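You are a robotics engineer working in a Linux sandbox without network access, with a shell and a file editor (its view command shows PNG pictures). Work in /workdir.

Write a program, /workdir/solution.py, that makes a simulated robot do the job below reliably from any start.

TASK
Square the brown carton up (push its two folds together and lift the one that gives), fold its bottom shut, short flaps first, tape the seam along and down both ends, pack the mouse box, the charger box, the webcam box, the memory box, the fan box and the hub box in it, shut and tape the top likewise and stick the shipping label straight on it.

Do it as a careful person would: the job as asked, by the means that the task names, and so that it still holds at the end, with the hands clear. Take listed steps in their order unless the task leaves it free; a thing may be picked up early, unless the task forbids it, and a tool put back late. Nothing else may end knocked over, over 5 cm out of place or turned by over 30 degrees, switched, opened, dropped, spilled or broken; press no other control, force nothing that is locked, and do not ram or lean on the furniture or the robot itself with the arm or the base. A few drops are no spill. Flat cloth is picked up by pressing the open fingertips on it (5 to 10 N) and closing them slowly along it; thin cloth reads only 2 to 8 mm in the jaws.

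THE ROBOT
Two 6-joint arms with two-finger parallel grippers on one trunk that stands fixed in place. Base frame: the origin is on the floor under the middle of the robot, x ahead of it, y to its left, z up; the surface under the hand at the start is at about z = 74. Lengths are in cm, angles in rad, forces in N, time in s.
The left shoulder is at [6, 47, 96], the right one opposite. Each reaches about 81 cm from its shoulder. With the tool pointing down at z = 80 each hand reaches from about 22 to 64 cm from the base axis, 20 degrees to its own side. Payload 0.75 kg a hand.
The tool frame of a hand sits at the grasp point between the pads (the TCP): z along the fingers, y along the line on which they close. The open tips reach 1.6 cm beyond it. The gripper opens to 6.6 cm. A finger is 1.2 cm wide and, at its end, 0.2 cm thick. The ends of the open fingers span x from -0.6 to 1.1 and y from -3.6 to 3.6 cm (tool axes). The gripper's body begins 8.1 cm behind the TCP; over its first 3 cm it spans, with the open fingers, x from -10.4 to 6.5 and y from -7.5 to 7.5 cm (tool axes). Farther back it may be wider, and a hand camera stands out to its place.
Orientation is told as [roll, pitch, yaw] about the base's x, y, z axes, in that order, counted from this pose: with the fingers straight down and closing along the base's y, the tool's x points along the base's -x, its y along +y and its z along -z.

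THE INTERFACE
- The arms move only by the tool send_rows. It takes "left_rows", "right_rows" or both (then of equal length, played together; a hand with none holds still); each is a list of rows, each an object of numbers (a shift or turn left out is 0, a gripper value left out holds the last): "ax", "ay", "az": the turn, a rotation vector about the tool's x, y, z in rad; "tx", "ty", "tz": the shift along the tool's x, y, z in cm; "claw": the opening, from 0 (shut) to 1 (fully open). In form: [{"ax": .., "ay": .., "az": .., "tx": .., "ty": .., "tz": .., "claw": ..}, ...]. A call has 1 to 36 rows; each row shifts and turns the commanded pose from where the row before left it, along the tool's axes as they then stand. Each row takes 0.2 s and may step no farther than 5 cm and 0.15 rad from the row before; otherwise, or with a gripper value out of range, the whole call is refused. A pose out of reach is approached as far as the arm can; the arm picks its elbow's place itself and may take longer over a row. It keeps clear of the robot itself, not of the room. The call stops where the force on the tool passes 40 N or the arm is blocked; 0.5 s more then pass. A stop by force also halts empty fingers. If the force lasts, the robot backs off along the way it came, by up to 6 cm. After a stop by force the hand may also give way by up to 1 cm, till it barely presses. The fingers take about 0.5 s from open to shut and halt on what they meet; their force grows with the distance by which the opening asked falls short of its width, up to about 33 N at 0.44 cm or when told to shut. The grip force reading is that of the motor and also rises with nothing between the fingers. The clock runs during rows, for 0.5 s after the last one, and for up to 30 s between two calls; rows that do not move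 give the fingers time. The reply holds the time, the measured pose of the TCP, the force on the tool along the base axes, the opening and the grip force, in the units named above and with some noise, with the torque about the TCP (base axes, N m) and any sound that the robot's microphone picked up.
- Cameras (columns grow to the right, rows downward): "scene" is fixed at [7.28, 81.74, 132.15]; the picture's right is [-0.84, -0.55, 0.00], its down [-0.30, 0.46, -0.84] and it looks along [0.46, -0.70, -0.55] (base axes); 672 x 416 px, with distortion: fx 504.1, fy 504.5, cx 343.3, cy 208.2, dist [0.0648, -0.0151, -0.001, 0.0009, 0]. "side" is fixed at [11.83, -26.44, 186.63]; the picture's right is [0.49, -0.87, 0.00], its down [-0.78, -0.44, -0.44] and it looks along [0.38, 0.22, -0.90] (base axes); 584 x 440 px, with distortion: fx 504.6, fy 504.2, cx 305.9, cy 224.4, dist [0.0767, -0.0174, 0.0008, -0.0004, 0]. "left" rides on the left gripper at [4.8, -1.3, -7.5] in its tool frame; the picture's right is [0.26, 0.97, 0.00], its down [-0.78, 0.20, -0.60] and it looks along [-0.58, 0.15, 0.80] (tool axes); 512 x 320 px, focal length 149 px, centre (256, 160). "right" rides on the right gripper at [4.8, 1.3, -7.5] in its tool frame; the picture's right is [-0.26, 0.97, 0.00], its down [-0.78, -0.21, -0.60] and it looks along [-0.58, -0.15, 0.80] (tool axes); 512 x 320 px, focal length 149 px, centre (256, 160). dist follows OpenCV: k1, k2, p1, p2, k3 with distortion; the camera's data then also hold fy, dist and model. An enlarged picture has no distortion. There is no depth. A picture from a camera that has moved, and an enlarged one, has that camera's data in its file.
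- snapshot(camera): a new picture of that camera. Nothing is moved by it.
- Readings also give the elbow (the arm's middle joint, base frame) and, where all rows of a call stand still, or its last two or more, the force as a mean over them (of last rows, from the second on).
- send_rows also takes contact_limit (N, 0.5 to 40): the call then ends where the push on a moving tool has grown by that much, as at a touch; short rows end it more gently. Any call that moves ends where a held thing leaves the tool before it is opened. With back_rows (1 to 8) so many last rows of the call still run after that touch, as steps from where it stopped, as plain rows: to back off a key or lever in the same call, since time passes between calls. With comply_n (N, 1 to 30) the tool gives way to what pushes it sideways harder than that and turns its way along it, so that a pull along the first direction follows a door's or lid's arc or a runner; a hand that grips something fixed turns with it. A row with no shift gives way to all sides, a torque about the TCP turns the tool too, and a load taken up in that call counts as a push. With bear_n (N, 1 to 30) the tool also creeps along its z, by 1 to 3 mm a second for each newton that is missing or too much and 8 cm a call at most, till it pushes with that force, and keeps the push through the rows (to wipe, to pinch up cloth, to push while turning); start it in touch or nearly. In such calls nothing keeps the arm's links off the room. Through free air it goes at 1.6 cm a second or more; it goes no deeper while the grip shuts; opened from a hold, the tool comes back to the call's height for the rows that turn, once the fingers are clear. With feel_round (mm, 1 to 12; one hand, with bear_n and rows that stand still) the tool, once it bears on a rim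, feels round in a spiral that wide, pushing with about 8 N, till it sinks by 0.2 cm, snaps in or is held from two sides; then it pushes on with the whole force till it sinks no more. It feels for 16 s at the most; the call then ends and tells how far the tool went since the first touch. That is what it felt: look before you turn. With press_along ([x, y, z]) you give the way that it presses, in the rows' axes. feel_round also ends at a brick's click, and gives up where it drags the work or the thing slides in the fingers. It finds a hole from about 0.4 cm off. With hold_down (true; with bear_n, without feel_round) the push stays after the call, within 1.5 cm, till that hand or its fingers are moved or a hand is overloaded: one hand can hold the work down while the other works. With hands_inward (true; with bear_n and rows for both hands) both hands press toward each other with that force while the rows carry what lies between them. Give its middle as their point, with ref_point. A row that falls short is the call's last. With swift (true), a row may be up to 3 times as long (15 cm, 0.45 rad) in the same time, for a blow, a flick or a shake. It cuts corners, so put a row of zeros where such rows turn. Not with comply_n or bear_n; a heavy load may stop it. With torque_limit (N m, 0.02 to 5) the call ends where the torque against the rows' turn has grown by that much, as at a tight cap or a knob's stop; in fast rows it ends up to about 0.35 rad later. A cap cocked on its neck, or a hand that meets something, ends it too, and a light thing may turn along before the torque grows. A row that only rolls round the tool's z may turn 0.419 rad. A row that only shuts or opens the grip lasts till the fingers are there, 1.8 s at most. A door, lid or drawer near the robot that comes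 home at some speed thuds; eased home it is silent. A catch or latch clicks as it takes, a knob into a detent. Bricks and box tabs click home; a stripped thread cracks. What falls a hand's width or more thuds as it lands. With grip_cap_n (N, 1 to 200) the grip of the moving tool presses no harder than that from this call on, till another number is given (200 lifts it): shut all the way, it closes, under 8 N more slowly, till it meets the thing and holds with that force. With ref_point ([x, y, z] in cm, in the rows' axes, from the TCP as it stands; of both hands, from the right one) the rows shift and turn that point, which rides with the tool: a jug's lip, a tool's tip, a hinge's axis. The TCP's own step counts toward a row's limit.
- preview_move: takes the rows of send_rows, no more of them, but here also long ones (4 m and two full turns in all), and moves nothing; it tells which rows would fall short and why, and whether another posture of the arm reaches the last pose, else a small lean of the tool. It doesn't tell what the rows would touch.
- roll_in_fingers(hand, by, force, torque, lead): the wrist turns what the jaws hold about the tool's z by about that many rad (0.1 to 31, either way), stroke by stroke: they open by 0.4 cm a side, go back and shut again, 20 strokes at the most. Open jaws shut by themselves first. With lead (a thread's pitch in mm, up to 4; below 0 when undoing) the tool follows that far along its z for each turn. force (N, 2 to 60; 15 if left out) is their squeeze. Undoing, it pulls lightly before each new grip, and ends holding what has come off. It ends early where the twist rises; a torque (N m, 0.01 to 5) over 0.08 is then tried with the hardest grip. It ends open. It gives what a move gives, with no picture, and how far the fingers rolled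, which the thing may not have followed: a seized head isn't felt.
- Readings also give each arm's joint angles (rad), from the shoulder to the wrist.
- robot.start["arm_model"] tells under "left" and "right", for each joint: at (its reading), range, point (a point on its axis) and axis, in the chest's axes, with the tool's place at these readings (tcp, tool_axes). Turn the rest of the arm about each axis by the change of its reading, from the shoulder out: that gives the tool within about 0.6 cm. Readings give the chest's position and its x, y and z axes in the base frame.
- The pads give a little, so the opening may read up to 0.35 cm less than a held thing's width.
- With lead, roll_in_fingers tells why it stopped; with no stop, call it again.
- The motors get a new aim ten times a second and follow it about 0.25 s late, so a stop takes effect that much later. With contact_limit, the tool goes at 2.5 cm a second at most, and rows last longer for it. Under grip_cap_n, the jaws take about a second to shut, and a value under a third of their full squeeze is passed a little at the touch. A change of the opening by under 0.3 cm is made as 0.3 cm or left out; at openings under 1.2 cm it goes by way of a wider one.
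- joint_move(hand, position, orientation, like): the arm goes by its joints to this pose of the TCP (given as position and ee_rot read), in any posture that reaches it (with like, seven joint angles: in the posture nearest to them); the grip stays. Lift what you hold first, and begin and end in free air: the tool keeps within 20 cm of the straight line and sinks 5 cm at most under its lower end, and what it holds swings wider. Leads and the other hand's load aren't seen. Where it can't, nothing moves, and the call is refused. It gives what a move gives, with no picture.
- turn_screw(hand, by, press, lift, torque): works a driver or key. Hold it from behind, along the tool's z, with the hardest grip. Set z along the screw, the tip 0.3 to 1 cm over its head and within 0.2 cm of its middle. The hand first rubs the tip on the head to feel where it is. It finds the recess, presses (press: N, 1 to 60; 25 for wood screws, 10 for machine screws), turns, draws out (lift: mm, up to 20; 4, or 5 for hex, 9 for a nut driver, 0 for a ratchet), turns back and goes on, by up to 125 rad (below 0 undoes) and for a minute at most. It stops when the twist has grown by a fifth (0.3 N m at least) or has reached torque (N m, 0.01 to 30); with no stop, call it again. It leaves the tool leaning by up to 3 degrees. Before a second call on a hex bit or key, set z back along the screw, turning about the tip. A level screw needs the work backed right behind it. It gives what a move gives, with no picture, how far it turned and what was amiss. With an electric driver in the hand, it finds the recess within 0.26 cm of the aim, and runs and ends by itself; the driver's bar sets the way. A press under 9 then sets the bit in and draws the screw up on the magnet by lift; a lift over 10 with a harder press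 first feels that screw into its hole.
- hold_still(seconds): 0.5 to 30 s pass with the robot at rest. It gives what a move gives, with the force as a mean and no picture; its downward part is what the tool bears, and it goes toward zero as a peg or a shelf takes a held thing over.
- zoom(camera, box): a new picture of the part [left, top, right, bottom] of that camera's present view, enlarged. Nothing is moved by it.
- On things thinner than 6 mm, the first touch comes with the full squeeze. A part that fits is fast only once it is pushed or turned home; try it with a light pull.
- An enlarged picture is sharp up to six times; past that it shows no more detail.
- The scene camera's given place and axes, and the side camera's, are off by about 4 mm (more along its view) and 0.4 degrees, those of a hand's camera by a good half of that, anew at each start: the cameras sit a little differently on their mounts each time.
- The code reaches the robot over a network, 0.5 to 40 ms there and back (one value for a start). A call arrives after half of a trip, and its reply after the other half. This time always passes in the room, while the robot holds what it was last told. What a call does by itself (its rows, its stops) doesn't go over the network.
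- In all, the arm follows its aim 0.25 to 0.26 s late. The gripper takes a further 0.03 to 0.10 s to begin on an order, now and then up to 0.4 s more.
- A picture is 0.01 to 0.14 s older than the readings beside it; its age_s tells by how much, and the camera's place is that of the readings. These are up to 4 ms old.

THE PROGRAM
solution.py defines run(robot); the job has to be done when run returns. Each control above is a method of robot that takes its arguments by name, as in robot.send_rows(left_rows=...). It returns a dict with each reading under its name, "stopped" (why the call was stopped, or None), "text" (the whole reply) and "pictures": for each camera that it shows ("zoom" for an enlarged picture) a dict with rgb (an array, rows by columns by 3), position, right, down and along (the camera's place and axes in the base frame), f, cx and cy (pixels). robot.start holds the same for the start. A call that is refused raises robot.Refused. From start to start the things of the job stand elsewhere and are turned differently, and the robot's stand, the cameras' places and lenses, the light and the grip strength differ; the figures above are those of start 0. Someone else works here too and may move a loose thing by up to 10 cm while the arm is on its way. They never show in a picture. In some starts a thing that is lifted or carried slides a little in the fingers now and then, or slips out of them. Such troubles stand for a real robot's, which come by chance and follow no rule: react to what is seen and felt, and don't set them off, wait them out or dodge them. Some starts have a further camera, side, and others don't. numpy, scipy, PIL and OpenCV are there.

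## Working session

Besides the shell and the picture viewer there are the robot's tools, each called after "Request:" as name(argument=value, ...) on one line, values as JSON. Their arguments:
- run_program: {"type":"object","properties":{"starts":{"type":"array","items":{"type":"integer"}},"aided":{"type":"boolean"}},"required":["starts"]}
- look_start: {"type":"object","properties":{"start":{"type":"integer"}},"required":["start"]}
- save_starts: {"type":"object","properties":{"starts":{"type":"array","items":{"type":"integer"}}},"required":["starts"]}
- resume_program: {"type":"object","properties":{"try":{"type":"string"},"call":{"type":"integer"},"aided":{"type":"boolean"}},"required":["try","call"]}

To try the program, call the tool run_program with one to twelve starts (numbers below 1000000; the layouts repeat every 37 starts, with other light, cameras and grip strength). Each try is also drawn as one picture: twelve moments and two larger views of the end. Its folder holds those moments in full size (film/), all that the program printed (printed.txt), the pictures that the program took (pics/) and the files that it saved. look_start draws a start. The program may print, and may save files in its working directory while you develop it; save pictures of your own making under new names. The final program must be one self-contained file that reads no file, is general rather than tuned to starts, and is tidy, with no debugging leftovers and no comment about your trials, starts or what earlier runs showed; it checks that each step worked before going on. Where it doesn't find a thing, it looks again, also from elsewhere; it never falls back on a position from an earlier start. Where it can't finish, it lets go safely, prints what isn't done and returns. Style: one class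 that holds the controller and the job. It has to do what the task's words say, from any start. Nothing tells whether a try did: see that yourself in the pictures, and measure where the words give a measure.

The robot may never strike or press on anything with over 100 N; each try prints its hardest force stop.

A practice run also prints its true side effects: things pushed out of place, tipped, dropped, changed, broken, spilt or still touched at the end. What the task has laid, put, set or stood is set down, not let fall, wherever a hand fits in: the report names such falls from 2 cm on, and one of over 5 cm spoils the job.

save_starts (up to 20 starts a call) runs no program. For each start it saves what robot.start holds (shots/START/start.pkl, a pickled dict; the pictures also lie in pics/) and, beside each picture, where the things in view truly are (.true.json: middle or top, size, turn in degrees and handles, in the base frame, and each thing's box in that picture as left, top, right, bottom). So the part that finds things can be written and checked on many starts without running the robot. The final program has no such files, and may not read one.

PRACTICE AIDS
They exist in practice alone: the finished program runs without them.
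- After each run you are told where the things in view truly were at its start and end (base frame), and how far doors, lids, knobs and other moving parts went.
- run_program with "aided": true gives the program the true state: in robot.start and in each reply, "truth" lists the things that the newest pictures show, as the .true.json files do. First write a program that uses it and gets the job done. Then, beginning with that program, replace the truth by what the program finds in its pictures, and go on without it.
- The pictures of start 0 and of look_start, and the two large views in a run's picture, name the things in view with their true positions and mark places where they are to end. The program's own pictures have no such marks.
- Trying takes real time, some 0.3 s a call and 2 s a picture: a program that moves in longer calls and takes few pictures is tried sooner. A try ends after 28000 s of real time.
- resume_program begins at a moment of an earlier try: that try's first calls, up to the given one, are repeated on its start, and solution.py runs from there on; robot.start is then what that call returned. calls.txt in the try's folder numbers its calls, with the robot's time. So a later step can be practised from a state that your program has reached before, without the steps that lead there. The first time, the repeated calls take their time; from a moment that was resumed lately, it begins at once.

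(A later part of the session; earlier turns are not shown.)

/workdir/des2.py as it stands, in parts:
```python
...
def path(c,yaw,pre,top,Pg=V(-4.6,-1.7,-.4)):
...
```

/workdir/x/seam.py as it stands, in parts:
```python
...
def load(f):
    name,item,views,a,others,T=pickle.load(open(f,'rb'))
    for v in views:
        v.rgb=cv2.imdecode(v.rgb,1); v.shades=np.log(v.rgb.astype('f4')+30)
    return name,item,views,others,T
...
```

View /workdir/v/ver1.png

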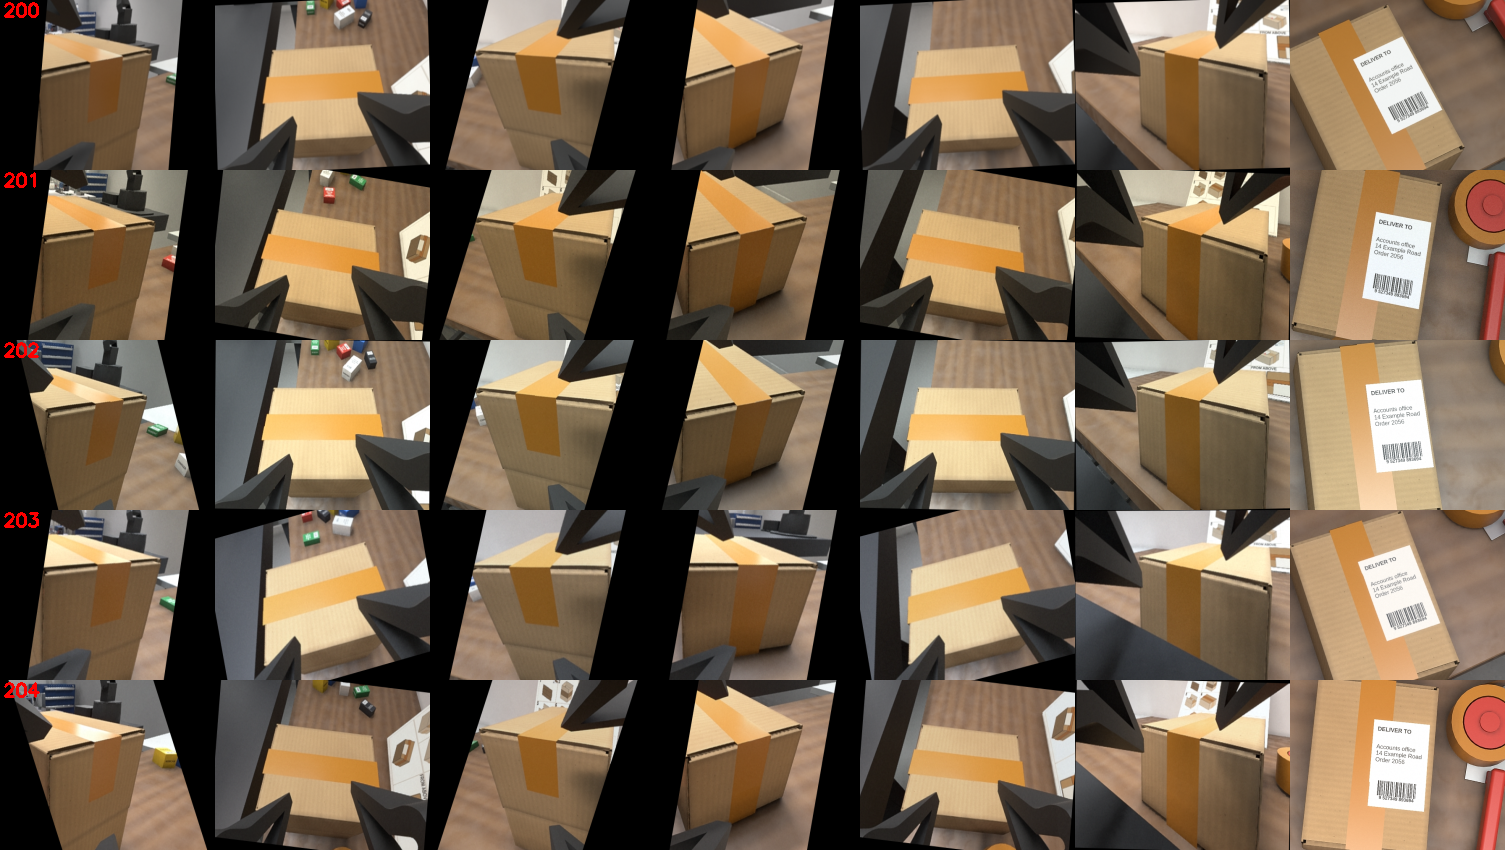

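View /workdir/v/ver.png

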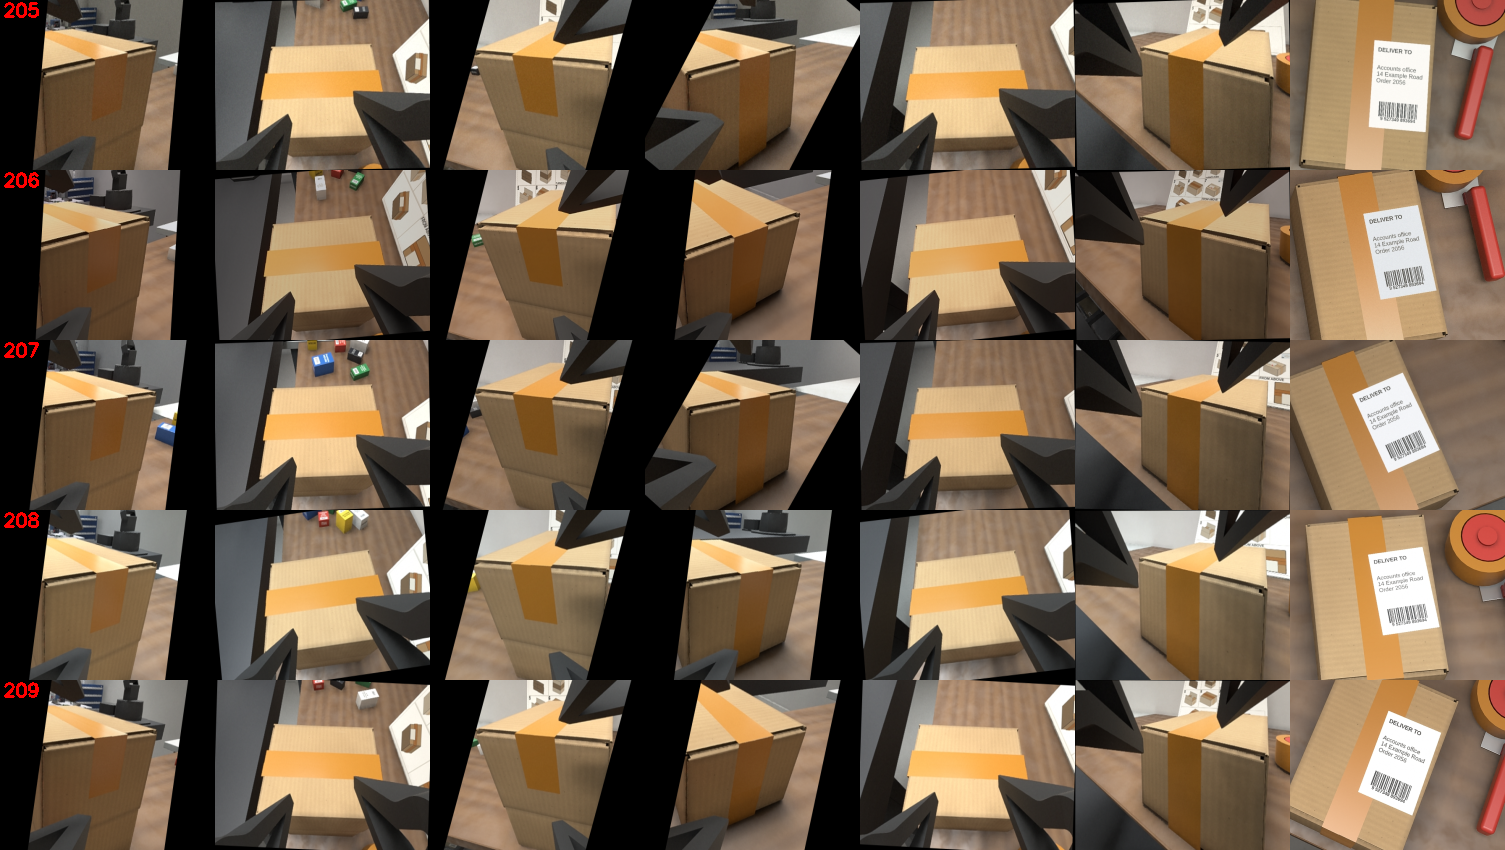

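```bash
cd /workdir && python3 - <<'E'
import glob,json,cv2,numpy as np,os
d='runs/097_start209/pics/'
fs=sorted(glob.glob(d+'*_zoom.png'),key=lambda f:int(os.path.basename(f).split('_')[0]))[:22]
# rectify the placard from the best view
best=[]
s=np.array([np.sin(np.radians(30)),0,np.cos(np.radians(30))])
for f in fs:
    j=json.load(open(f[:-4]+'.json')); im=cv2.imread(f)
    u,v=np.meshgrid(np.linspace(30,-35,1300),np.linspace(38,0,760))
    P=np.array([70,0,74.])+u[...,None]*np.array([0,1,0])+v[...,None]*s
    L=(P-j['position'])@np.array([j['right'],j['down'],j['along']]).T
    px=L[...,:2]/np.maximum(L[...,2:],1e-3)*j['f']+[j['cx'],j['cy']]
    o=cv2.remap(im,px.astype('f4'),None,cv2.INTER_CUBIC)
    best.append((cv2.Laplacian(cv2.GaussianBlur(o,(0,0),1.5),cv2.CV_32F)[200:700,300:1000].var(),f,o))
best.sort(key=lambda t:-t[0]); print([(round(b[0],2),b[1]) for b in best[:4]])
cv2.imwrite('v/m.png',np.vstack([b[2] for b in best[:2]]))
E
cat shots/0/*scene*.true.json 2>/dev/null | head -c 1500; ls shots/0; grep -n "LABEL" p/*.py | head
```

```text
[(np.float32(29.48), 'runs/097_start209/pics/009_zoom.png'), (np.float32(8.04), 'runs/097_start209/pics/039_zoom.png'), (np.float32(7.75), 'runs/097_start209/pics/029_zoom.png'), (np.float32(7.15), 'runs/097_start209/pics/062_zoom.png')]
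pics
start.pkl
p/b_things.py:10:LABEL = vec(11.4, 7.6, .02)
p/b_things.py:55:        solids = np.array([block(-LABEL / 2, LABEL / 2), block((-2.4, -5.95, -7.5), (8.4, 5.95, -.2))])
p/b_things.py:58:        solids = np.array([block(-LABEL / 2, LABEL / 2)])
p/d_poses.py:102:LABEL_EDGE = vec(5.7, -4.05, LID)
p/d_poses.py:105:LAYING = [LABEL_EDGE + radius * mix(-AHEAD, UP, np.radians(angle))
p/g_job.py:696:        hold = [leaning(1, LABEL_EDGE + vec(-2.5, 1, rise), .7) for rise in (7, 2, -.8)]
p/g_job.py:711:        dabs = [fingertips(LABEL_EDGE + vec(along, 0, rise), mix(-UP, AHEAD, .5), -AHEAD)
p/g_job.py:718:        place, axes = compose(self.find('carton').pose, (LABEL_EDGE - LABEL[0] / 2 * AHEAD, np.eye(3)))
```

View /workdir/v/m.png

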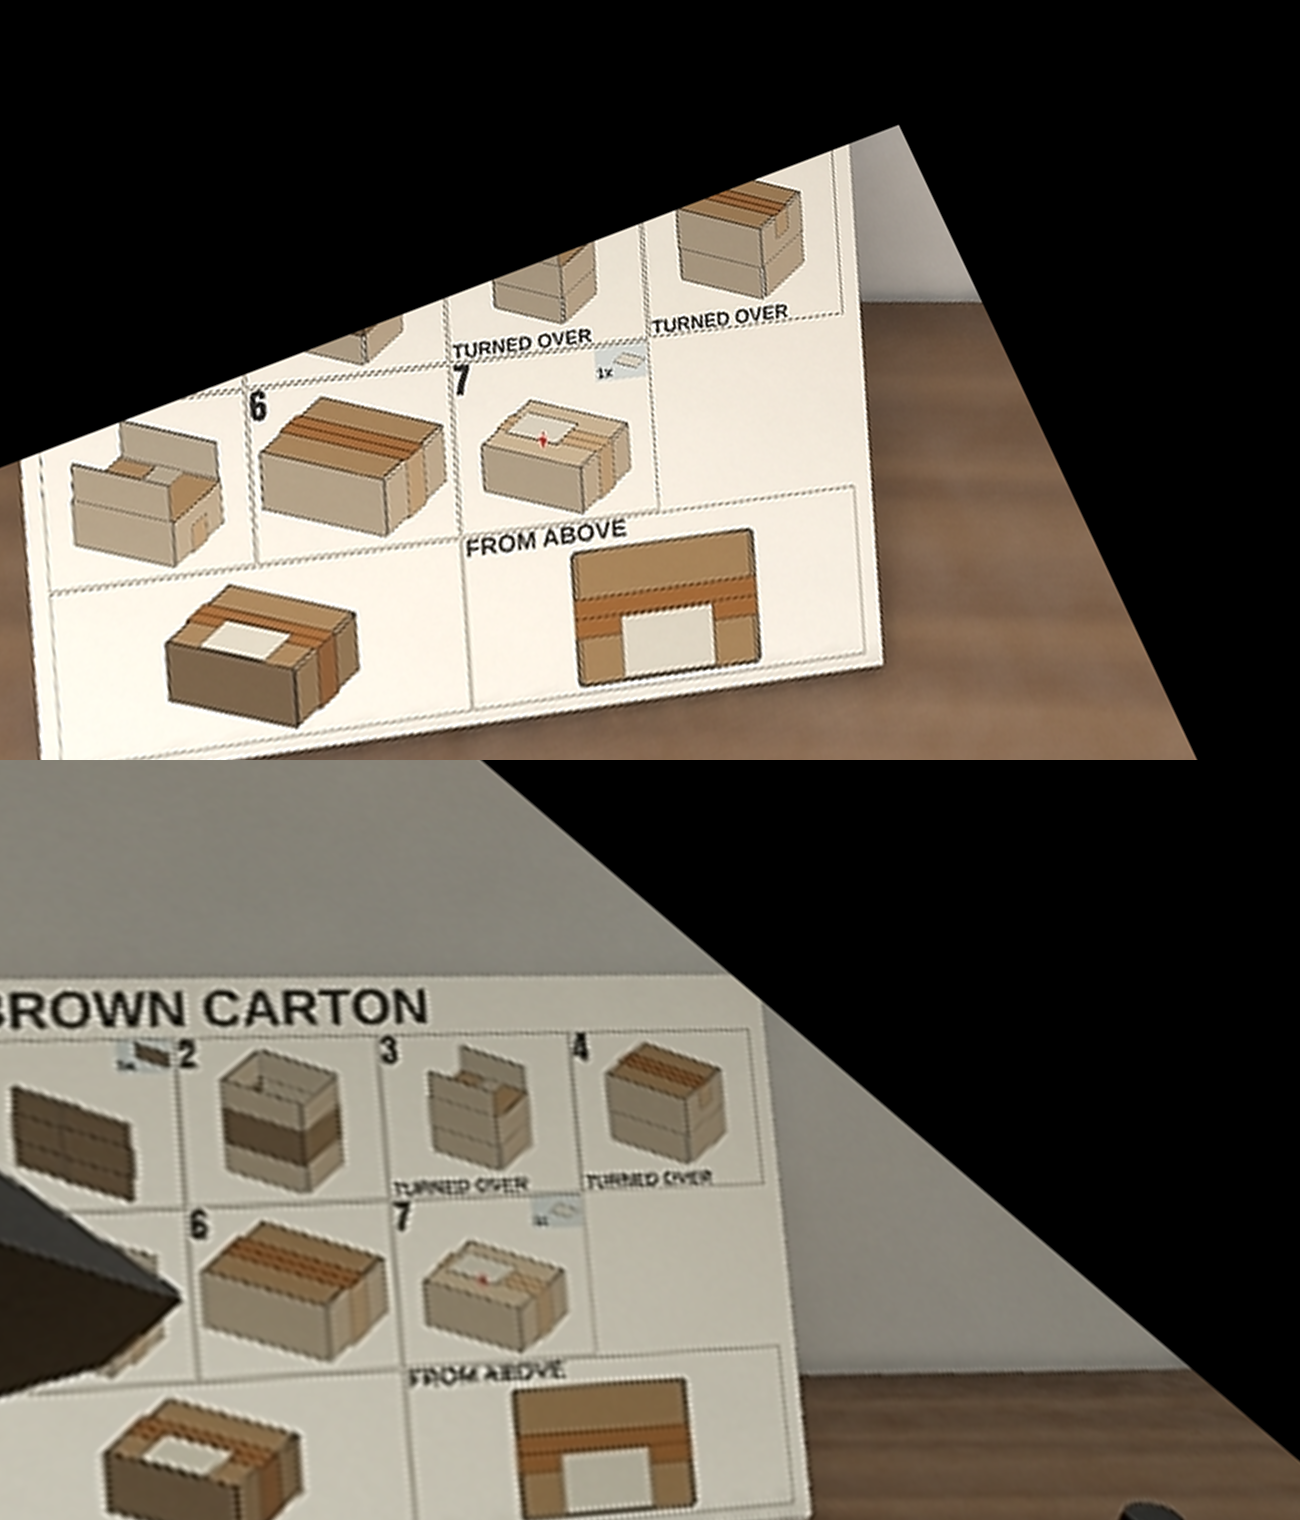

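```bash
cd /workdir && ./build keep=1
```

```text
(no output)
```

Request:
run_program(starts=[203,207,208,210,211,212,213,214,215,216], aided=true)

```text
start 203: the program ran to its end; ended at 1228 s after 816 calls; force stops 0; side effects: none; picture: runs/098_start203/film.png
truly, at the start (base frame, cm): brown carton middle [39.7, 4.2, 74.2], turned -82.0 degrees; mouse box middle [33.6, 25.1, 75.9], turned -134.0 degrees; brown carton inside top [35.2, 3.5, 82.3], turned -82.0 degrees; charger box middle [67.0, 28.7, 75.7], turned 20.0 degrees; webcam box middle [54.6, 21.1, 76.3], turned 82.0 degrees; memory box middle [36.2, 38.2, 75.0], turned 90.0 degrees; fan box middle [52.5, 29.7, 75.2], turned 177.0 degrees; hub box middle [44.5, 24.7, 75.2], turned 158.0 degrees; shipping label middle [54.1, -50.1, 81.5], turned -54.0 degrees; brown carton back bottom flap middle [32.8, -12.9, 75.1], turned to 0.0 degrees (shut 90.0, open 0.0); brown carton back wall middle [41.9, -11.7, 75.1], turned to 178.0 degrees (shut 90.0, open 0.0); brown carton front bottom flap middle [30.6, 2.9, 74.2], turned to 0.0 degrees (shut 90.0, open 0.0); brown carton left bottom flap middle [30.6, 5.9, 74.8], turned to 0.0 degrees (shut 90.0, open 0.0); brown carton left wall middle [39.2, 7.2, 74.8], turned to 2.0 degrees (shut 90.0, open 0.0); brown carton back top flap middle [50.9, -10.4, 75.1], turned to 0.0 degrees (shut 90.0, open 0.0); brown carton front top flap middle [48.7, 5.4, 74.2], turned to 0.0 degrees (shut 90.0, open 0.0)
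truly, at the end (base frame, cm): brown carton middle [35.1, -13.6, 79.2], turned 173.0 degrees; mouse box middle [35.5, -8.7, 76.2], turned -7.0 degrees; brown carton inside top [36.1, -5.5, 74.8], turned 173.0 degrees; charger box middle [35.7, -8.0, 79.8], turned 173.0 degrees; webcam box middle [36.6, -0.5, 77.0], turned -97.0 degrees; memory box middle [29.4, -6.2, 75.7], turned 173.0 degrees; fan box middle [42.2, -10.1, 75.9], turned -9.0 degrees; hub box middle [41.8, -2.8, 75.9], turned -9.0 degrees; shipping label middle [36.0, -9.6, 84.5], turned -96.0 degrees; label feeder middle [56.2, -48.6, 77.7], turned -54.0 degrees; red tape gun middle [43.7, -30.2, 76.9], turned 4.0 degrees
truly, parts that move: brown carton back bottom flap turns from 90 (shut) to 0 (open) degrees: 0 at the start, -3.2 to 90.3 on the way, 90 at the end; brown carton back wall turns from 90 (shut) to 0 (open) degrees: 178 at the start, 45 to 178 on the way, 90.2 at the end; brown carton front bottom flap turns from 90 (shut) to 0 (open) degrees: 0 at the start, -1.2 to 90.3 on the way, 90 at the end; brown carton left bottom flap turns from 90 (shut) to 0 (open) degrees: 0 at the start, 0 to 142.6 on the way, 89.7 at the end; brown carton left wall turns from 90 (shut) to 0 (open) degrees: 2 at the start, 2 to 100.3 on the way, 89.8 at the end; brown carton back top flap turns from 90 (shut) to 0 (open) degrees: 0 at the start, -150.7 to 90.4 on the way, 90.2 at the end; brown carton front top flap turns from 90 (shut) to 0 (open) degrees: 0 at the start, -154.2 to 90.3 on the way, 90.2 at the end; brown carton left top flap turns from 90 (shut) to 0 (open) degrees: 0 at the start, 0 to 143.8 on the way, 90 at the end
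Trouble: the long flaps do not shut

start 207: the program ran to its end; ended at 1122 s after 738 calls; force stops 0; side effects: none; picture: runs/098_start207/film.png
truly, at the start (base frame, cm): brown carton middle [43.0, -2.0, 74.2], turned -90.0 degrees; mouse box middle [38.1, 36.1, 75.9], turned -75.0 degrees; brown carton inside top [38.5, -2.0, 82.3], turned -90.0 degrees; charger box middle [31.3, 15.4, 75.7], turned 94.0 degrees; webcam box middle [64.8, 10.8, 76.3], turned -74.0 degrees; memory box middle [55.9, 32.7, 75.0], turned -70.0 degrees; fan box middle [50.2, 18.0, 75.2], turned -156.0 degrees; hub box middle [63.0, 23.4, 75.2], turned -169.0 degrees; shipping label middle [53.5, -52.5, 81.5], turned -90.0 degrees; brown carton back bottom flap middle [33.9, -18.0, 75.1], turned to 0.0 degrees (shut 90.0, open 0.0); brown carton left bottom flap middle [34.3, 1.0, 74.8], turned to 0.0 degrees (shut 90.0, open 0.0); brown carton back wall middle [43.0, -18.0, 75.1], turned to 178.0 degrees (shut 90.0, open 0.0); brown carton front bottom flap middle [33.9, -2.0, 74.2], turned to 0.0 degrees (shut 90.0, open 0.0); brown carton left wall middle [43.0, 1.0, 74.8], turned to 2.0 degrees (shut 90.0, open 0.0); brown carton back top flap middle [52.1, -18.0, 75.1], turned to 0.0 degrees (shut 90.0, open 0.0); brown carton left top flap middle [51.7, 1.0, 74.8], turned to 0.0 degrees (shut 90.0, open 0.0)
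truly, at the end (base frame, cm): brown carton middle [37.4, -13.7, 79.2], turned 179.0 degrees; mouse box middle [37.5, -8.5, 76.2], turned -1.0 degrees; brown carton inside top [37.6, -5.5, 74.8], turned 179.0 degrees; charger box middle [37.5, -8.1, 79.8], turned 179.0 degrees; webcam box middle [38.1, -0.8, 76.8], turned 90.0 degrees; memory box middle [31.4, -7.0, 75.7], turned 0.0 degrees; fan box middle [44.4, -9.7, 75.9], turned -93.0 degrees; hub box middle [43.7, -2.3, 75.9], turned -4.0 degrees; shipping label middle [37.6, -9.8, 84.5], turned -91.0 degrees; red tape gun middle [44.9, -37.4, 76.9], turned 0.0 degrees; label feeder middle [56.2, -52.5, 77.7], turned -90.0 degrees
truly, parts that move: brown carton back bottom flap turns from 90 (shut) to 0 (open) degrees: 0 at the start, -3.3 to 90.3 on the way, 90 at the end; brown carton left bottom flap turns from 90 (shut) to 0 (open) degrees: 0 at the start, 0 to 142.4 on the way, 89.7 at the end; brown carton back wall turns from 90 (shut) to 0 (open) degrees: 178 at the start, 45 to 178 on the way, 90 at the end; brown carton front bottom flap turns from 90 (shut) to 0 (open) degrees: 0 at the start, -1 to 90.3 on the way, 90 at the end; brown carton left wall turns from 90 (shut) to 0 (open) degrees: 2 at the start, 2 to 98.2 on the way, 90 at the end; brown carton back top flap turns from 90 (shut) to 0 (open) degrees: 0 at the start, -149.5 to 90.3 on the way, 90.2 at the end; brown carton left top flap turns from 90 (shut) to 0 (open) degrees: 0 at the start, 0 to 144.2 on the way, 89.9 at the end; brown carton front top flap turns from 90 (shut) to 0 (open) degrees: 0 at the start, -152 to 90.3 on the way, 90.2 at the end

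start 208: the program ran to its end; ended at 1243 s after 818 calls; force stops 0; side effects: none; picture: runs/098_start208/film.png
truly, at the start (base frame, cm): brown carton middle [32.9, 5.0, 74.2], turned -71.0 degrees; mouse box middle [36.3, 25.4, 75.9], turned -112.0 degrees; brown carton inside top [28.7, 3.6, 82.3], turned -71.0 degrees; charger box middle [30.2, 39.8, 75.7], turned -144.0 degrees; webcam box middle [51.9, 42.7, 76.3], turned -151.0 degrees; memory box middle [63.7, 35.4, 75.0], turned 159.0 degrees; fan box middle [58.0, 16.7, 75.2], turned 65.0 degrees; hub box middle [48.3, 20.9, 75.2], turned -58.0 degrees; shipping label middle [54.4, -45.6, 81.5], turned -67.0 degrees; brown carton back bottom flap middle [29.5, -13.0, 75.1], turned to 0.0 degrees (shut 90.0, open 0.0); brown carton back wall middle [38.2, -10.1, 75.1], turned to 178.0 degrees (shut 90.0, open 0.0); brown carton front bottom flap middle [24.3, 2.1, 74.2], turned to 0.0 degrees (shut 90.0, open 0.0); brown carton left bottom flap middle [23.7, 5.0, 74.8], turned to 0.0 degrees (shut 90.0, open 0.0); brown carton left wall middle [32.0, 7.9, 74.8], turned to 2.0 degrees (shut 90.0, open 0.0); brown carton back top flap middle [46.8, -7.1, 75.1], turned to 0.0 degrees (shut 90.0, open 0.0); brown carton front top flap middle [41.6, 8.0, 74.2], turned to 0.0 degrees (shut 90.0, open 0.0)
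truly, at the end (base frame, cm): brown carton middle [37.2, -13.3, 79.2], turned 179.0 degrees; mouse box middle [37.2, -8.3, 76.2], turned -1.0 degrees; charger box middle [37.5, -7.5, 79.8], turned -1.0 degrees; webcam box middle [37.4, -0.3, 77.0], turned 89.0 degrees; memory box middle [30.9, -6.7, 75.7], turned 177.0 degrees; fan box middle [44.4, -9.1, 75.9], turned 178.0 degrees; hub box middle [43.2, -2.1, 75.9], turned -5.0 degrees; shipping label middle [37.4, -9.0, 84.5], turned -89.0 degrees; label feeder middle [56.8, -44.6, 77.7], turned -67.0 degrees; red tape gun middle [42.8, -25.6, 76.9], turned 3.0 degrees
truly, parts that move: brown carton back bottom flap turns from 90 (shut) to 0 (open) degrees: 0 at the start, -2.5 to 90.3 on the way, 90 at the end; brown carton back wall turns from 90 (shut) to 0 (open) degrees: 178 at the start, 45 to 178 on the way, 90.5 at the end; brown carton front bottom flap turns from 90 (shut) to 0 (open) degrees: 0 at the start, -0.1 to 90.3 on the way, 90 at the end; brown carton left bottom flap turns from 90 (shut) to 0 (open) degrees: 0 at the start, 0 to 142 on the way, 89.7 at the end; brown carton left wall turns from 90 (shut) to 0 (open) degrees: 2 at the start, 2 to 97.6 on the way, 89.5 at the end; brown carton back top flap turns from 90 (shut) to 0 (open) degrees: 0 at the start, -149.7 to 90.3 on the way, 90.1 at the end; brown carton front top flap turns from 90 (shut) to 0 (open) degrees: 0 at the start, -154.7 to 90.3 on the way, 90.2 at the end; brown carton left top flap turns from 90 (shut) to 0 (open) degrees: 0 at the start, 0 to 145.8 on the way, 89.9 at the end
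Trouble: a pose is out of reach
Trouble: a pose is out of reach

start 210: the program ran to its end; ended at 1194 s after 805 calls; force stops 0; side effects: none; picture: runs/098_start210/film.png
truly, at the start (base frame, cm): brown carton middle [47.7, -1.1, 74.2], turned -126.0 degrees; mouse box middle [32.9, 21.8, 75.9], turned -117.0 degrees; brown carton inside top [44.1, 1.5, 82.3], turned -126.0 degrees; charger box middle [50.4, 19.6, 75.7], turned 179.0 degrees; webcam box middle [43.9, 42.6, 76.3], turned 122.0 degrees; memory box middle [49.4, 32.9, 75.0], turned 66.0 degrees; fan box middle [31.2, 32.1, 75.2], turned 94.0 degrees; hub box middle [68.3, 30.4, 75.2], turned 167.0 degrees; shipping label middle [59.0, -46.9, 81.5], turned -102.0 degrees; brown carton back bottom flap middle [30.9, -8.6, 75.1], turned to 0.0 degrees (shut 90.0, open 0.0); brown carton back wall middle [38.2, -14.0, 75.1], turned to 178.0 degrees (shut 90.0, open 0.0); brown carton right bottom flap middle [29.4, -11.2, 74.5], turned to -0.0 degrees (shut 90.0, open 0.0); brown carton front bottom flap middle [40.4, 4.3, 74.2], turned to 0.0 degrees (shut 90.0, open 0.0); brown carton left bottom flap middle [42.5, 6.5, 74.8], turned to 0.0 degrees (shut 90.0, open 0.0); brown carton left wall middle [49.5, 1.3, 74.8], turned to 2.0 degrees (shut 90.0, open 0.0); brown carton back top flap middle [45.6, -19.4, 75.1], turned to 0.0 degrees (shut 90.0, open 0.0)
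truly, at the end (base frame, cm): brown carton middle [37.3, -12.2, 79.2], turned 179.0 degrees; mouse box middle [37.2, -6.9, 76.2], turned 0.0 degrees; brown carton inside top [37.5, -4.1, 74.8], turned 179.0 degrees; charger box middle [37.4, -6.6, 79.8], turned 0.0 degrees; webcam box middle [37.6, 0.9, 77.0], turned -91.0 degrees; memory box middle [31.0, -5.3, 75.7], turned -179.0 degrees; fan box middle [43.9, -7.9, 75.9], turned 178.0 degrees; hub box middle [43.0, -0.8, 75.9], turned 177.0 degrees; shipping label middle [37.5, -7.9, 84.5], turned -90.0 degrees; red tape gun middle [47.7, -30.6, 76.9], turned 3.0 degrees; label feeder middle [61.5, -47.5, 77.7], turned -102.0 degrees
truly, parts that move: brown carton back bottom flap turns from 90 (shut) to 0 (open) degrees: 0 at the start, -2.5 to 90.3 on the way, 90 at the end; brown carton back wall turns from 90 (shut) to 0 (open) degrees: 178 at the start, 45 to 178 on the way, 90.6 at the end; brown carton right bottom flap turns from 90 (shut) to 0 (open) degrees: -0 at the start, -0 to 142.3 on the way, 89.7 at the end; brown carton front bottom flap turns from 90 (shut) to 0 (open) degrees: 0 at the start, -1.8 to 90.3 on the way, 90 at the end; brown carton left bottom flap turns from 90 (shut) to 0 (open) degrees: 0 at the start, 0 to 142 on the way, 89.7 at the end; brown carton left wall turns from 90 (shut) to 0 (open) degrees: 2 at the start, 2 to 96.6 on the way, 89.4 at the end; brown carton back top flap turns from 90 (shut) to 0 (open) degrees: 0 at the start, -151.1 to 90.3 on the way, 90.2 at the end; brown carton left top flap turns from 90 (shut) to 0 (open) degrees: 0 at the start, 0 to 144.7 on the way, 89.9 at the end
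Trouble: the arm stopped short (stopped in row 3 (left hand): the held thing left the tool; the commanded pose is now the measured one)

start 211: the program ran to its end; ended at 1128 s after 755 calls; force stops 0; side effects: none; picture: runs/098_start211/film.png
truly, at the start (base frame, cm): brown carton middle [48.0, 8.0, 74.2], turned -90.0 degrees; mouse box middle [39.6, 31.2, 75.9], turned 97.0 degrees; brown carton inside top [43.5, 8.0, 82.3], turned -90.0 degrees; charger box middle [41.8, 43.3, 75.7], turned -13.0 degrees; webcam box middle [55.9, 46.7, 76.3], turned 176.0 degrees; memory box middle [52.3, 27.0, 75.0], turned 103.0 degrees; fan box middle [62.3, 28.8, 75.2], turned 166.0 degrees; hub box middle [70.2, 32.9, 75.2], turned 1.0 degrees; shipping label middle [58.5, -42.5, 81.5], turned -90.0 degrees; brown carton back bottom flap middle [38.9, -8.0, 75.1], turned to 0.0 degrees (shut 90.0, open 0.0); brown carton front bottom flap middle [38.9, 8.0, 74.2], turned to 0.0 degrees (shut 90.0, open 0.0); brown carton left bottom flap middle [39.3, 11.0, 74.8], turned to 0.0 degrees (shut 90.0, open 0.0); brown carton left wall middle [48.0, 11.0, 74.8], turned to 2.0 degrees (shut 90.0, open 0.0); brown carton back wall middle [48.0, -8.0, 75.1], turned to 178.0 degrees (shut 90.0, open 0.0); brown carton left top flap middle [56.7, 11.0, 74.8], turned to 0.0 degrees (shut 90.0, open 0.0); brown carton back top flap middle [57.1, -8.0, 75.1], turned to 0.0 degrees (shut 90.0, open 0.0)
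truly, at the end (base frame, cm): brown carton middle [37.6, -11.6, 79.2], turned 178.0 degrees; mouse box middle [37.7, -6.5, 76.2], turned 179.0 degrees; brown carton inside top [37.8, -3.5, 74.8], turned 178.0 degrees; charger box middle [37.9, -6.1, 79.8], turned -1.0 degrees; webcam box middle [38.1, 1.4, 77.0], turned -90.0 degrees; memory box middle [31.5, -5.1, 75.7], turned 180.0 degrees; fan box middle [44.4, -7.3, 75.9], turned 179.0 degrees; hub box middle [43.7, -0.3, 75.9], turned 176.0 degrees; shipping label middle [37.8, -7.4, 84.6], turned -92.0 degrees; label feeder middle [61.1, -42.5, 77.7], turned -90.0 degrees
truly, parts that move: brown carton back bottom flap turns from 90 (shut) to 0 (open) degrees: 0 at the start, -2.6 to 90.3 on the way, 90 at the end; brown carton front bottom flap turns from 90 (shut) to 0 (open) degrees: 0 at the start, -0.7 to 90.3 on the way, 90 at the end; brown carton left bottom flap turns from 90 (shut) to 0 (open) degrees: 0 at the start, 0 to 143.1 on the way, 89.7 at the end; brown carton left wall turns from 90 (shut) to 0 (open) degrees: 2 at the start, 2 to 135 on the way, 89.6 at the end; brown carton back wall turns from 90 (shut) to 0 (open) degrees: 178 at the start, 45 to 178 on the way, 90.4 at the end; brown carton left top flap turns from 90 (shut) to 0 (open) degrees: 0 at the start, 0 to 145.2 on the way, 89.7 at the end; brown carton back top flap turns from 90 (shut) to 0 (open) degrees: 0 at the start, -151.7 to 90.3 on the way, 89 at the end; brown carton front top flap turns from 90 (shut) to 0 (open) degrees: 0 at the start, -155.4 to 90.3 on the way, 88.9 at the end

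start 212: the program ran to its end; ended at 1151 s after 746 calls; force stops 0; side effects: none; picture: runs/098_start212/film.png
truly, at the start (base frame, cm): brown carton middle [48.2, 15.3, 74.2], turned -78.0 degrees; mouse box middle [43.1, 37.3, 75.9], turned -93.0 degrees; brown carton inside top [43.8, 14.4, 82.3], turned -78.0 degrees; charger box middle [50.4, 46.7, 75.7], turned 59.0 degrees; webcam box middle [46.0, 56.5, 76.3], turned 66.0 degrees; memory box middle [67.8, 45.5, 75.0], turned 128.0 degrees; fan box middle [59.8, 35.7, 75.2], turned 112.0 degrees; hub box middle [65.3, 21.3, 75.2], turned -141.0 degrees; shipping label middle [54.1, -37.0, 81.5], turned -103.0 degrees; brown carton back bottom flap middle [42.7, -2.3, 75.1], turned to 0.0 degrees (shut 90.0, open 0.0); brown carton front bottom flap middle [39.3, 13.4, 74.2], turned to 0.0 degrees (shut 90.0, open 0.0); brown carton left bottom flap middle [39.0, 16.4, 74.8], turned to 0.0 degrees (shut 90.0, open 0.0); brown carton back wall middle [51.6, -0.3, 75.1], turned to 178.0 degrees (shut 90.0, open 0.0); brown carton left wall middle [47.5, 18.3, 74.8], turned to 2.0 degrees (shut 90.0, open 0.0); red tape gun middle [52.8, -18.9, 76.9], turned 8.0 degrees; brown carton back top flap middle [60.6, 1.7, 75.1], turned to 0.0 degrees (shut 90.0, open 0.0)
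truly, at the end (base frame, cm): brown carton middle [37.8, -12.4, 79.2], turned 179.0 degrees; mouse box middle [37.6, -7.3, 76.2], turned -1.0 degrees; brown carton inside top [37.9, -4.3, 74.8], turned 179.0 degrees; charger box middle [37.7, -6.9, 79.8], turned 179.0 degrees; webcam box middle [37.8, 0.8, 77.0], turned -87.0 degrees; memory box middle [31.2, -5.9, 75.7], turned 179.0 degrees; fan box middle [44.5, -7.9, 75.9], turned 178.0 degrees; hub box middle [43.4, -0.7, 75.9], turned 176.0 degrees; shipping label middle [38.1, -8.6, 84.5], turned -92.0 degrees; label feeder middle [56.6, -37.6, 77.7], turned -103.0 degrees
truly, parts that move: brown carton back bottom flap turns from 90 (shut) to 0 (open) degrees: 0 at the start, -3.5 to 90.3 on the way, 90 at the end; brown carton front bottom flap turns from 90 (shut) to 0 (open) degrees: 0 at the start, -0.9 to 90.3 on the way, 90 at the end; brown carton left bottom flap turns from 90 (shut) to 0 (open) degrees: 0 at the start, 0 to 143.3 on the way, 89.7 at the end; brown carton back wall turns from 90 (shut) to 0 (open) degrees: 178 at the start, 45 to 178 on the way, 90.8 at the end; brown carton left wall turns from 90 (shut) to 0 (open) degrees: 2 at the start, 2 to 135 on the way, 89.2 at the end; brown carton back top flap turns from 90 (shut) to 0 (open) degrees: 0 at the start, -150.4 to 90.3 on the way, 90.2 at the end; brown carton left top flap turns from 90 (shut) to 0 (open) degrees: 0 at the start, 0 to 146.1 on the way, 90 at the end; brown carton front top flap turns from 90 (shut) to 0 (open) degrees: 0 at the start, -152.7 to 90.3 on the way, 90.2 at the end

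start 213: the program ran to its end; ended at 1159 s after 789 calls; force stops 0; side effects: none; picture: runs/098_start213/film.png
truly, at the start (base frame, cm): mouse box middle [40.0, 28.1, 75.9], turned -119.0 degrees; brown carton inside top [42.9, 9.4, 82.3], turned -98.0 degrees; charger box middle [29.3, 25.0, 75.7], turned 173.0 degrees; webcam box middle [64.3, 20.5, 76.3], turned 125.0 degrees; memory box middle [31.8, 48.2, 75.0], turned -36.0 degrees; fan box middle [64.6, 10.6, 75.2], turned 151.0 degrees; hub box middle [54.6, 27.8, 75.2], turned -88.0 degrees; shipping label middle [63.7, -44.0, 81.5], turned -117.0 degrees; brown carton back bottom flap middle [36.1, -5.8, 75.1], turned to 0.0 degrees (shut 90.0, open 0.0); brown carton right bottom flap middle [36.1, -8.9, 74.5], turned to -0.0 degrees (shut 90.0, open 0.0); brown carton back wall middle [45.2, -7.1, 75.1], turned to 178.0 degrees (shut 90.0, open 0.0); brown carton right wall middle [44.8, -10.1, 74.5], turned to 2.0 degrees (shut 90.0, open 0.0); brown carton front bottom flap middle [38.3, 10.0, 74.2], turned to 0.0 degrees (shut 90.0, open 0.0); brown carton left bottom flap middle [39.1, 12.9, 74.8], turned to 0.0 degrees (shut 90.0, open 0.0); brown carton left wall middle [47.8, 11.8, 74.8], turned to 2.0 degrees (shut 90.0, open 0.0); brown carton back top flap middle [54.2, -8.3, 75.1], turned to 0.0 degrees (shut 90.0, open 0.0)
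truly, at the end (base frame, cm): brown carton middle [37.9, -12.8, 79.2], turned 178.0 degrees; mouse box middle [37.8, -7.0, 76.2], turned -1.0 degrees; brown carton inside top [38.2, -4.6, 74.8], turned 178.0 degrees; charger box middle [38.3, -7.1, 79.8], turned 179.0 degrees; webcam box middle [38.6, 0.7, 76.8], turned -92.0 degrees; memory box middle [31.7, -5.8, 75.7], turned 1.0 degrees; fan box middle [44.9, -8.9, 75.9], turned 176.0 degrees; hub box middle [44.1, -1.3, 75.9], turned -4.0 degrees; shipping label middle [38.3, -9.0, 84.5], turned -93.0 degrees; red tape gun middle [41.7, -27.1, 76.9], turned 1.0 degrees
truly, parts that move: brown carton back bottom flap turns from 90 (shut) to 0 (open) degrees: 0 at the start, -3.1 to 90.3 on the way, 90 at the end; brown carton right bottom flap turns from 90 (shut) to 0 (open) degrees: -0 at the start, -0 to 141.3 on the way, 89.7 at the end; brown carton back wall turns from 90 (shut) to 0 (open) degrees: 178 at the start, 45 to 178 on the way, 90.4 at the end; brown carton right wall turns from 90 (shut) to 0 (open) degrees: 2 at the start, 2 to 135 on the way, 89.6 at the end; brown carton front bottom flap turns from 90 (shut) to 0 (open) degrees: 0 at the start, -0.9 to 90.3 on the way, 90 at the end; brown carton left bottom flap turns from 90 (shut) to 0 (open) degrees: 0 at the start, 0 to 143.4 on the way, 89.7 at the end; brown carton left wall turns from 90 (shut) to 0 (open) degrees: 2 at the start, 2 to 100.5 on the way, 89.6 at the end; brown carton back top flap turns from 90 (shut) to 0 (open) degrees: 0 at the start, -152.1 to 90.3 on the way, 90.2 at the end

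start 214: the program ran to its end; ended at 1200 s after 801 calls; force stops 0; side effects: none; picture: runs/098_start214/film.png
truly, at the start (base frame, cm): brown carton middle [29.1, 9.5, 74.2], turned -84.0 degrees; mouse box middle [37.3, 31.6, 75.9], turned 145.0 degrees; brown carton inside top [24.7, 9.0, 82.3], turned -84.0 degrees; charger box middle [59.5, 39.1, 75.7], turned 117.0 degrees; webcam box middle [54.4, 5.7, 76.3], turned -129.0 degrees; memory box middle [40.9, 48.8, 75.0], turned 78.0 degrees; fan box middle [63.4, 26.6, 75.2], turned 158.0 degrees; hub box middle [49.1, 21.9, 75.2], turned -41.0 degrees; shipping label middle [37.5, -44.7, 81.5], turned -105.0 degrees; brown carton back top flap middle [39.9, -5.4, 75.1], turned to 0.0 degrees (shut 90.0, open 0.0); brown carton back wall middle [30.9, -6.4, 75.1], turned to 178.0 degrees (shut 90.0, open 0.0); brown carton back bottom flap middle [21.8, -7.4, 75.1], turned to 0.0 degrees (shut 90.0, open 0.0); brown carton front top flap middle [38.2, 10.5, 74.2], turned to 0.0 degrees (shut 90.0, open 0.0); brown carton left top flap middle [37.5, 13.4, 74.8], turned to 0.0 degrees (shut 90.0, open 0.0); brown carton left wall middle [28.8, 12.5, 74.8], turned to 2.0 degrees (shut 90.0, open 0.0); brown carton front bottom flap middle [20.0, 8.5, 74.2], turned to 0.0 degrees (shut 90.0, open 0.0)
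truly, at the end (base frame, cm): brown carton middle [37.1, -14.3, 79.2], turned 176.0 degrees; mouse box middle [37.6, -8.1, 76.2], turned 177.0 degrees; brown carton inside top [37.8, -6.1, 74.8], turned 176.0 degrees; charger box middle [37.5, -8.8, 79.8], turned 175.0 degrees; webcam box middle [38.4, -0.7, 76.8], turned 86.0 degrees; memory box middle [31.4, -7.2, 75.7], turned 176.0 degrees; fan box middle [44.3, -10.2, 75.9], turned 176.0 degrees; hub box middle [43.7, -3.3, 75.9], turned -6.0 degrees; shipping label middle [37.8, -10.4, 84.5], turned -95.0 degrees; label feeder middle [40.0, -45.4, 77.7], turned -105.0 degrees
truly, parts that move: brown carton back top flap turns from 90 (shut) to 0 (open) degrees: 0 at the start, -152.2 to 90.3 on the way, 90.1 at the end; brown carton back wall turns from 90 (shut) to 0 (open) degrees: 178 at the start, 45 to 178 on the way, 90.3 at the end; brown carton back bottom flap turns from 90 (shut) to 0 (open) degrees: 0 at the start, -2.6 to 90.3 on the way, 90 at the end; brown carton front top flap turns from 90 (shut) to 0 (open) degrees: 0 at the start, -153.8 to 90.3 on the way, 90.2 at the end; brown carton left top flap turns from 90 (shut) to 0 (open) degrees: 0 at the start, 0 to 145.4 on the way, 89.9 at the end; brown carton left wall turns from 90 (shut) to 0 (open) degrees: 2 at the start, 2 to 100.2 on the way, 89.7 at the end; brown carton front bottom flap turns from 90 (shut) to 0 (open) degrees: 0 at the start, -1 to 90.3 on the way, 90 at the end; brown carton left bottom flap turns from 90 (shut) to 0 (open) degrees: 0 at the start, 0 to 142.3 on the way, 89.7 at the end
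Trouble: the long flaps do not shut

start 215: the program ran to its end; ended at 981 s after 630 calls; force stops 0; side effects: none; picture: runs/098_start215/film.png
truly, at the start (base frame, cm): brown carton middle [45.2, 17.3, 74.2], turned -92.0 degrees; mouse box middle [32.7, 36.4, 75.9], turned 46.0 degrees; brown carton inside top [40.7, 17.5, 82.3], turned -92.0 degrees; charger box middle [32.3, 59.6, 75.7], turned -149.0 degrees; webcam box middle [46.5, 38.4, 76.3], turned -137.0 degrees; memory box middle [54.6, 60.9, 75.0], turned 110.0 degrees; fan box middle [56.0, 36.6, 75.2], turned 7.0 degrees; hub box middle [49.0, 51.1, 75.2], turned -24.0 degrees; shipping label middle [43.2, -32.7, 81.5], turned -106.0 degrees; brown carton back bottom flap middle [35.4, 1.7, 75.1], turned to 0.0 degrees (shut 90.0, open 0.0); brown carton left bottom flap middle [36.6, 20.7, 74.8], turned to 0.0 degrees (shut 90.0, open 0.0); brown carton back wall middle [44.5, 1.3, 75.1], turned to 178.0 degrees (shut 90.0, open 0.0); brown carton front bottom flap middle [36.1, 17.7, 74.2], turned to 0.0 degrees (shut 90.0, open 0.0); brown carton left wall middle [45.3, 20.3, 74.8], turned to 2.0 degrees (shut 90.0, open 0.0); red tape gun middle [43.1, -16.9, 76.9], turned -2.0 degrees; brown carton back top flap middle [53.7, 1.0, 75.1], turned to 0.0 degrees (shut 90.0, open 0.0)
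truly, at the end (base frame, cm): brown carton middle [37.3, -2.6, 87.1], turned 5.0 degrees; mouse box middle [59.5, 44.6, 75.9], turned 90.0 degrees; brown carton inside top [36.6, 5.5, 91.6], turned 5.0 degrees; charger box middle [32.3, 59.6, 75.7], turned -149.0 degrees; webcam box middle [59.3, 53.9, 76.3], turned -60.0 degrees; memory box middle [54.6, 60.9, 75.0], turned 110.0 degrees; fan box middle [44.2, 59.7, 75.2], turned 0.0 degrees; hub box middle [49.0, 51.1, 75.2], turned -24.0 degrees; shipping label middle [43.2, -32.7, 81.5], turned -106.0 degrees; label feeder middle [45.7, -33.5, 77.7], turned -106.0 degrees
truly, parts that move: brown carton back bottom flap turns from 90 (shut) to 0 (open) degrees: 0 at the start, -3.3 to 90.4 on the way, 53.4 at the end; brown carton left bottom flap turns from 90 (shut) to 0 (open) degrees: 0 at the start, 0 to 142.1 on the way, 87.4 at the end; brown carton back wall turns from 90 (shut) to 0 (open) degrees: 178 at the start, 45 to 178 on the way, 90.1 at the end; brown carton front bottom flap turns from 90 (shut) to 0 (open) degrees: 0 at the start, -1.4 to 90.4 on the way, 53 at the end; brown carton left wall turns from 90 (shut) to 0 (open) degrees: 2 at the start, 2 to 99.7 on the way, 89.9 at the end; brown carton back top flap turns from 90 (shut) to 0 (open) degrees: 0 at the start, -2.7 to 1.6 on the way, 0.9 at the end; brown carton left top flap turns from 90 (shut) to 0 (open) degrees: 0 at the start, 0 to 0 on the way, 0 at the end; brown carton front top flap turns from 90 (shut) to 0 (open) degrees: 0 at the start, -0.5 to 7.3 on the way, 0.9 at the end
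Trouble: the roller finds no hold on the end of the carton
Trouble: the tape does not run all along the seam and down both ends
Trouble: the tape does not run all along the seam and down both ends
Trouble: a pose is out of reach
Not done: shut and tape the bottom; turn the carton over; spread its long flaps; pack the hub box; pack the fan box; pack the memory box; pack the webcam box; pack the mouse box; pack the charger box; fold the short top flaps; push the carton to the tape gun; shut and tape the top; peel the label off; lay it on the carton; press it down; take the hands away

start 216: the program ran to its end; ended at 1155 s after 755 calls; force stops 0; side effects: none; picture: runs/098_start216/film.png
truly, at the start (base frame, cm): brown carton middle [38.7, 2.1, 74.2], turned -83.0 degrees; mouse box middle [32.7, 25.1, 75.9], turned 76.0 degrees; brown carton inside top [34.3, 1.6, 82.3], turned -83.0 degrees; charger box middle [37.8, 40.5, 75.7], turned 50.0 degrees; webcam box middle [59.0, 5.0, 76.3], turned 77.0 degrees; memory box middle [54.7, 32.7, 75.0], turned 18.0 degrees; fan box middle [43.7, 26.1, 75.2], turned -59.0 degrees; hub box middle [68.9, 28.4, 75.2], turned 31.0 degrees; shipping label middle [47.4, -51.8, 81.5], turned -118.0 degrees; brown carton back bottom flap middle [31.6, -14.9, 75.1], turned to 0.0 degrees (shut 90.0, open 0.0); brown carton back wall middle [40.7, -13.8, 75.1], turned to 178.0 degrees (shut 90.0, open 0.0); brown carton front bottom flap middle [29.6, 1.0, 74.2], turned to 0.0 degrees (shut 90.0, open 0.0); brown carton left bottom flap middle [29.6, 4.0, 74.8], turned to 0.0 degrees (shut 90.0, open 0.0); brown carton left wall middle [38.3, 5.1, 74.8], turned to 2.0 degrees (shut 90.0, open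 0.0); brown carton right bottom flap middle [32.4, -17.8, 74.5], turned to -0.0 degrees (shut 90.0, open 0.0); brown carton right wall middle [41.1, -16.8, 74.5], turned to 2.0 degrees (shut 90.0, open 0.0)
truly, at the end (base frame, cm): brown carton middle [37.5, -13.2, 79.2], turned -180.0 degrees; mouse box middle [37.4, -8.2, 76.2], turned -179.0 degrees; brown carton inside top [37.5, -5.1, 74.8], turned -180.0 degrees; charger box middle [37.5, -7.6, 79.8], turned -180.0 degrees; webcam box middle [37.6, -0.3, 77.0], turned -89.0 degrees; memory box middle [31.4, -6.6, 75.7], turned 180.0 degrees; fan box middle [44.3, -8.7, 75.9], turned 0.0 degrees; hub box middle [43.4, -1.8, 75.9], turned 177.0 degrees; shipping label middle [37.3, -9.1, 84.5], turned -90.0 degrees; label feeder middle [49.7, -53.0, 77.7], turned -118.0 degrees; red tape gun middle [44.4, -33.5, 76.9], turned -4.0 degrees
truly, parts that move: brown carton back bottom flap turns from 90 (shut) to 0 (open) degrees: 0 at the start, -2.4 to 90.3 on the way, 90 at the end; brown carton back wall turns from 90 (shut) to 0 (open) degrees: 178 at the start, 45 to 178 on the way, 90.2 at the end; brown carton front bottom flap turns from 90 (shut) to 0 (open) degrees: 0 at the start, -0.4 to 90.3 on the way, 90 at the end; brown carton left bottom flap turns from 90 (shut) to 0 (open) degrees: 0 at the start, -0.1 to 140.8 on the way, 89.7 at the end; brown carton left wall turns from 90 (shut) to 0 (open) degrees: 2 at the start, 2 to 96.7 on the way, 89.8 at the end; brown carton right bottom flap turns from 90 (shut) to 0 (open) degrees: -0 at the start, -0 to 141 on the way, 89.7 at the end; brown carton right wall turns from 90 (shut) to 0 (open) degrees: 2 at the start, 2 to 135 on the way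, 89.8 at the end; brown carton left top flap turns from 90 (shut) to 0 (open) degrees: 0 at the start, 0 to 144.5 on the way, 89.9 at the end
```

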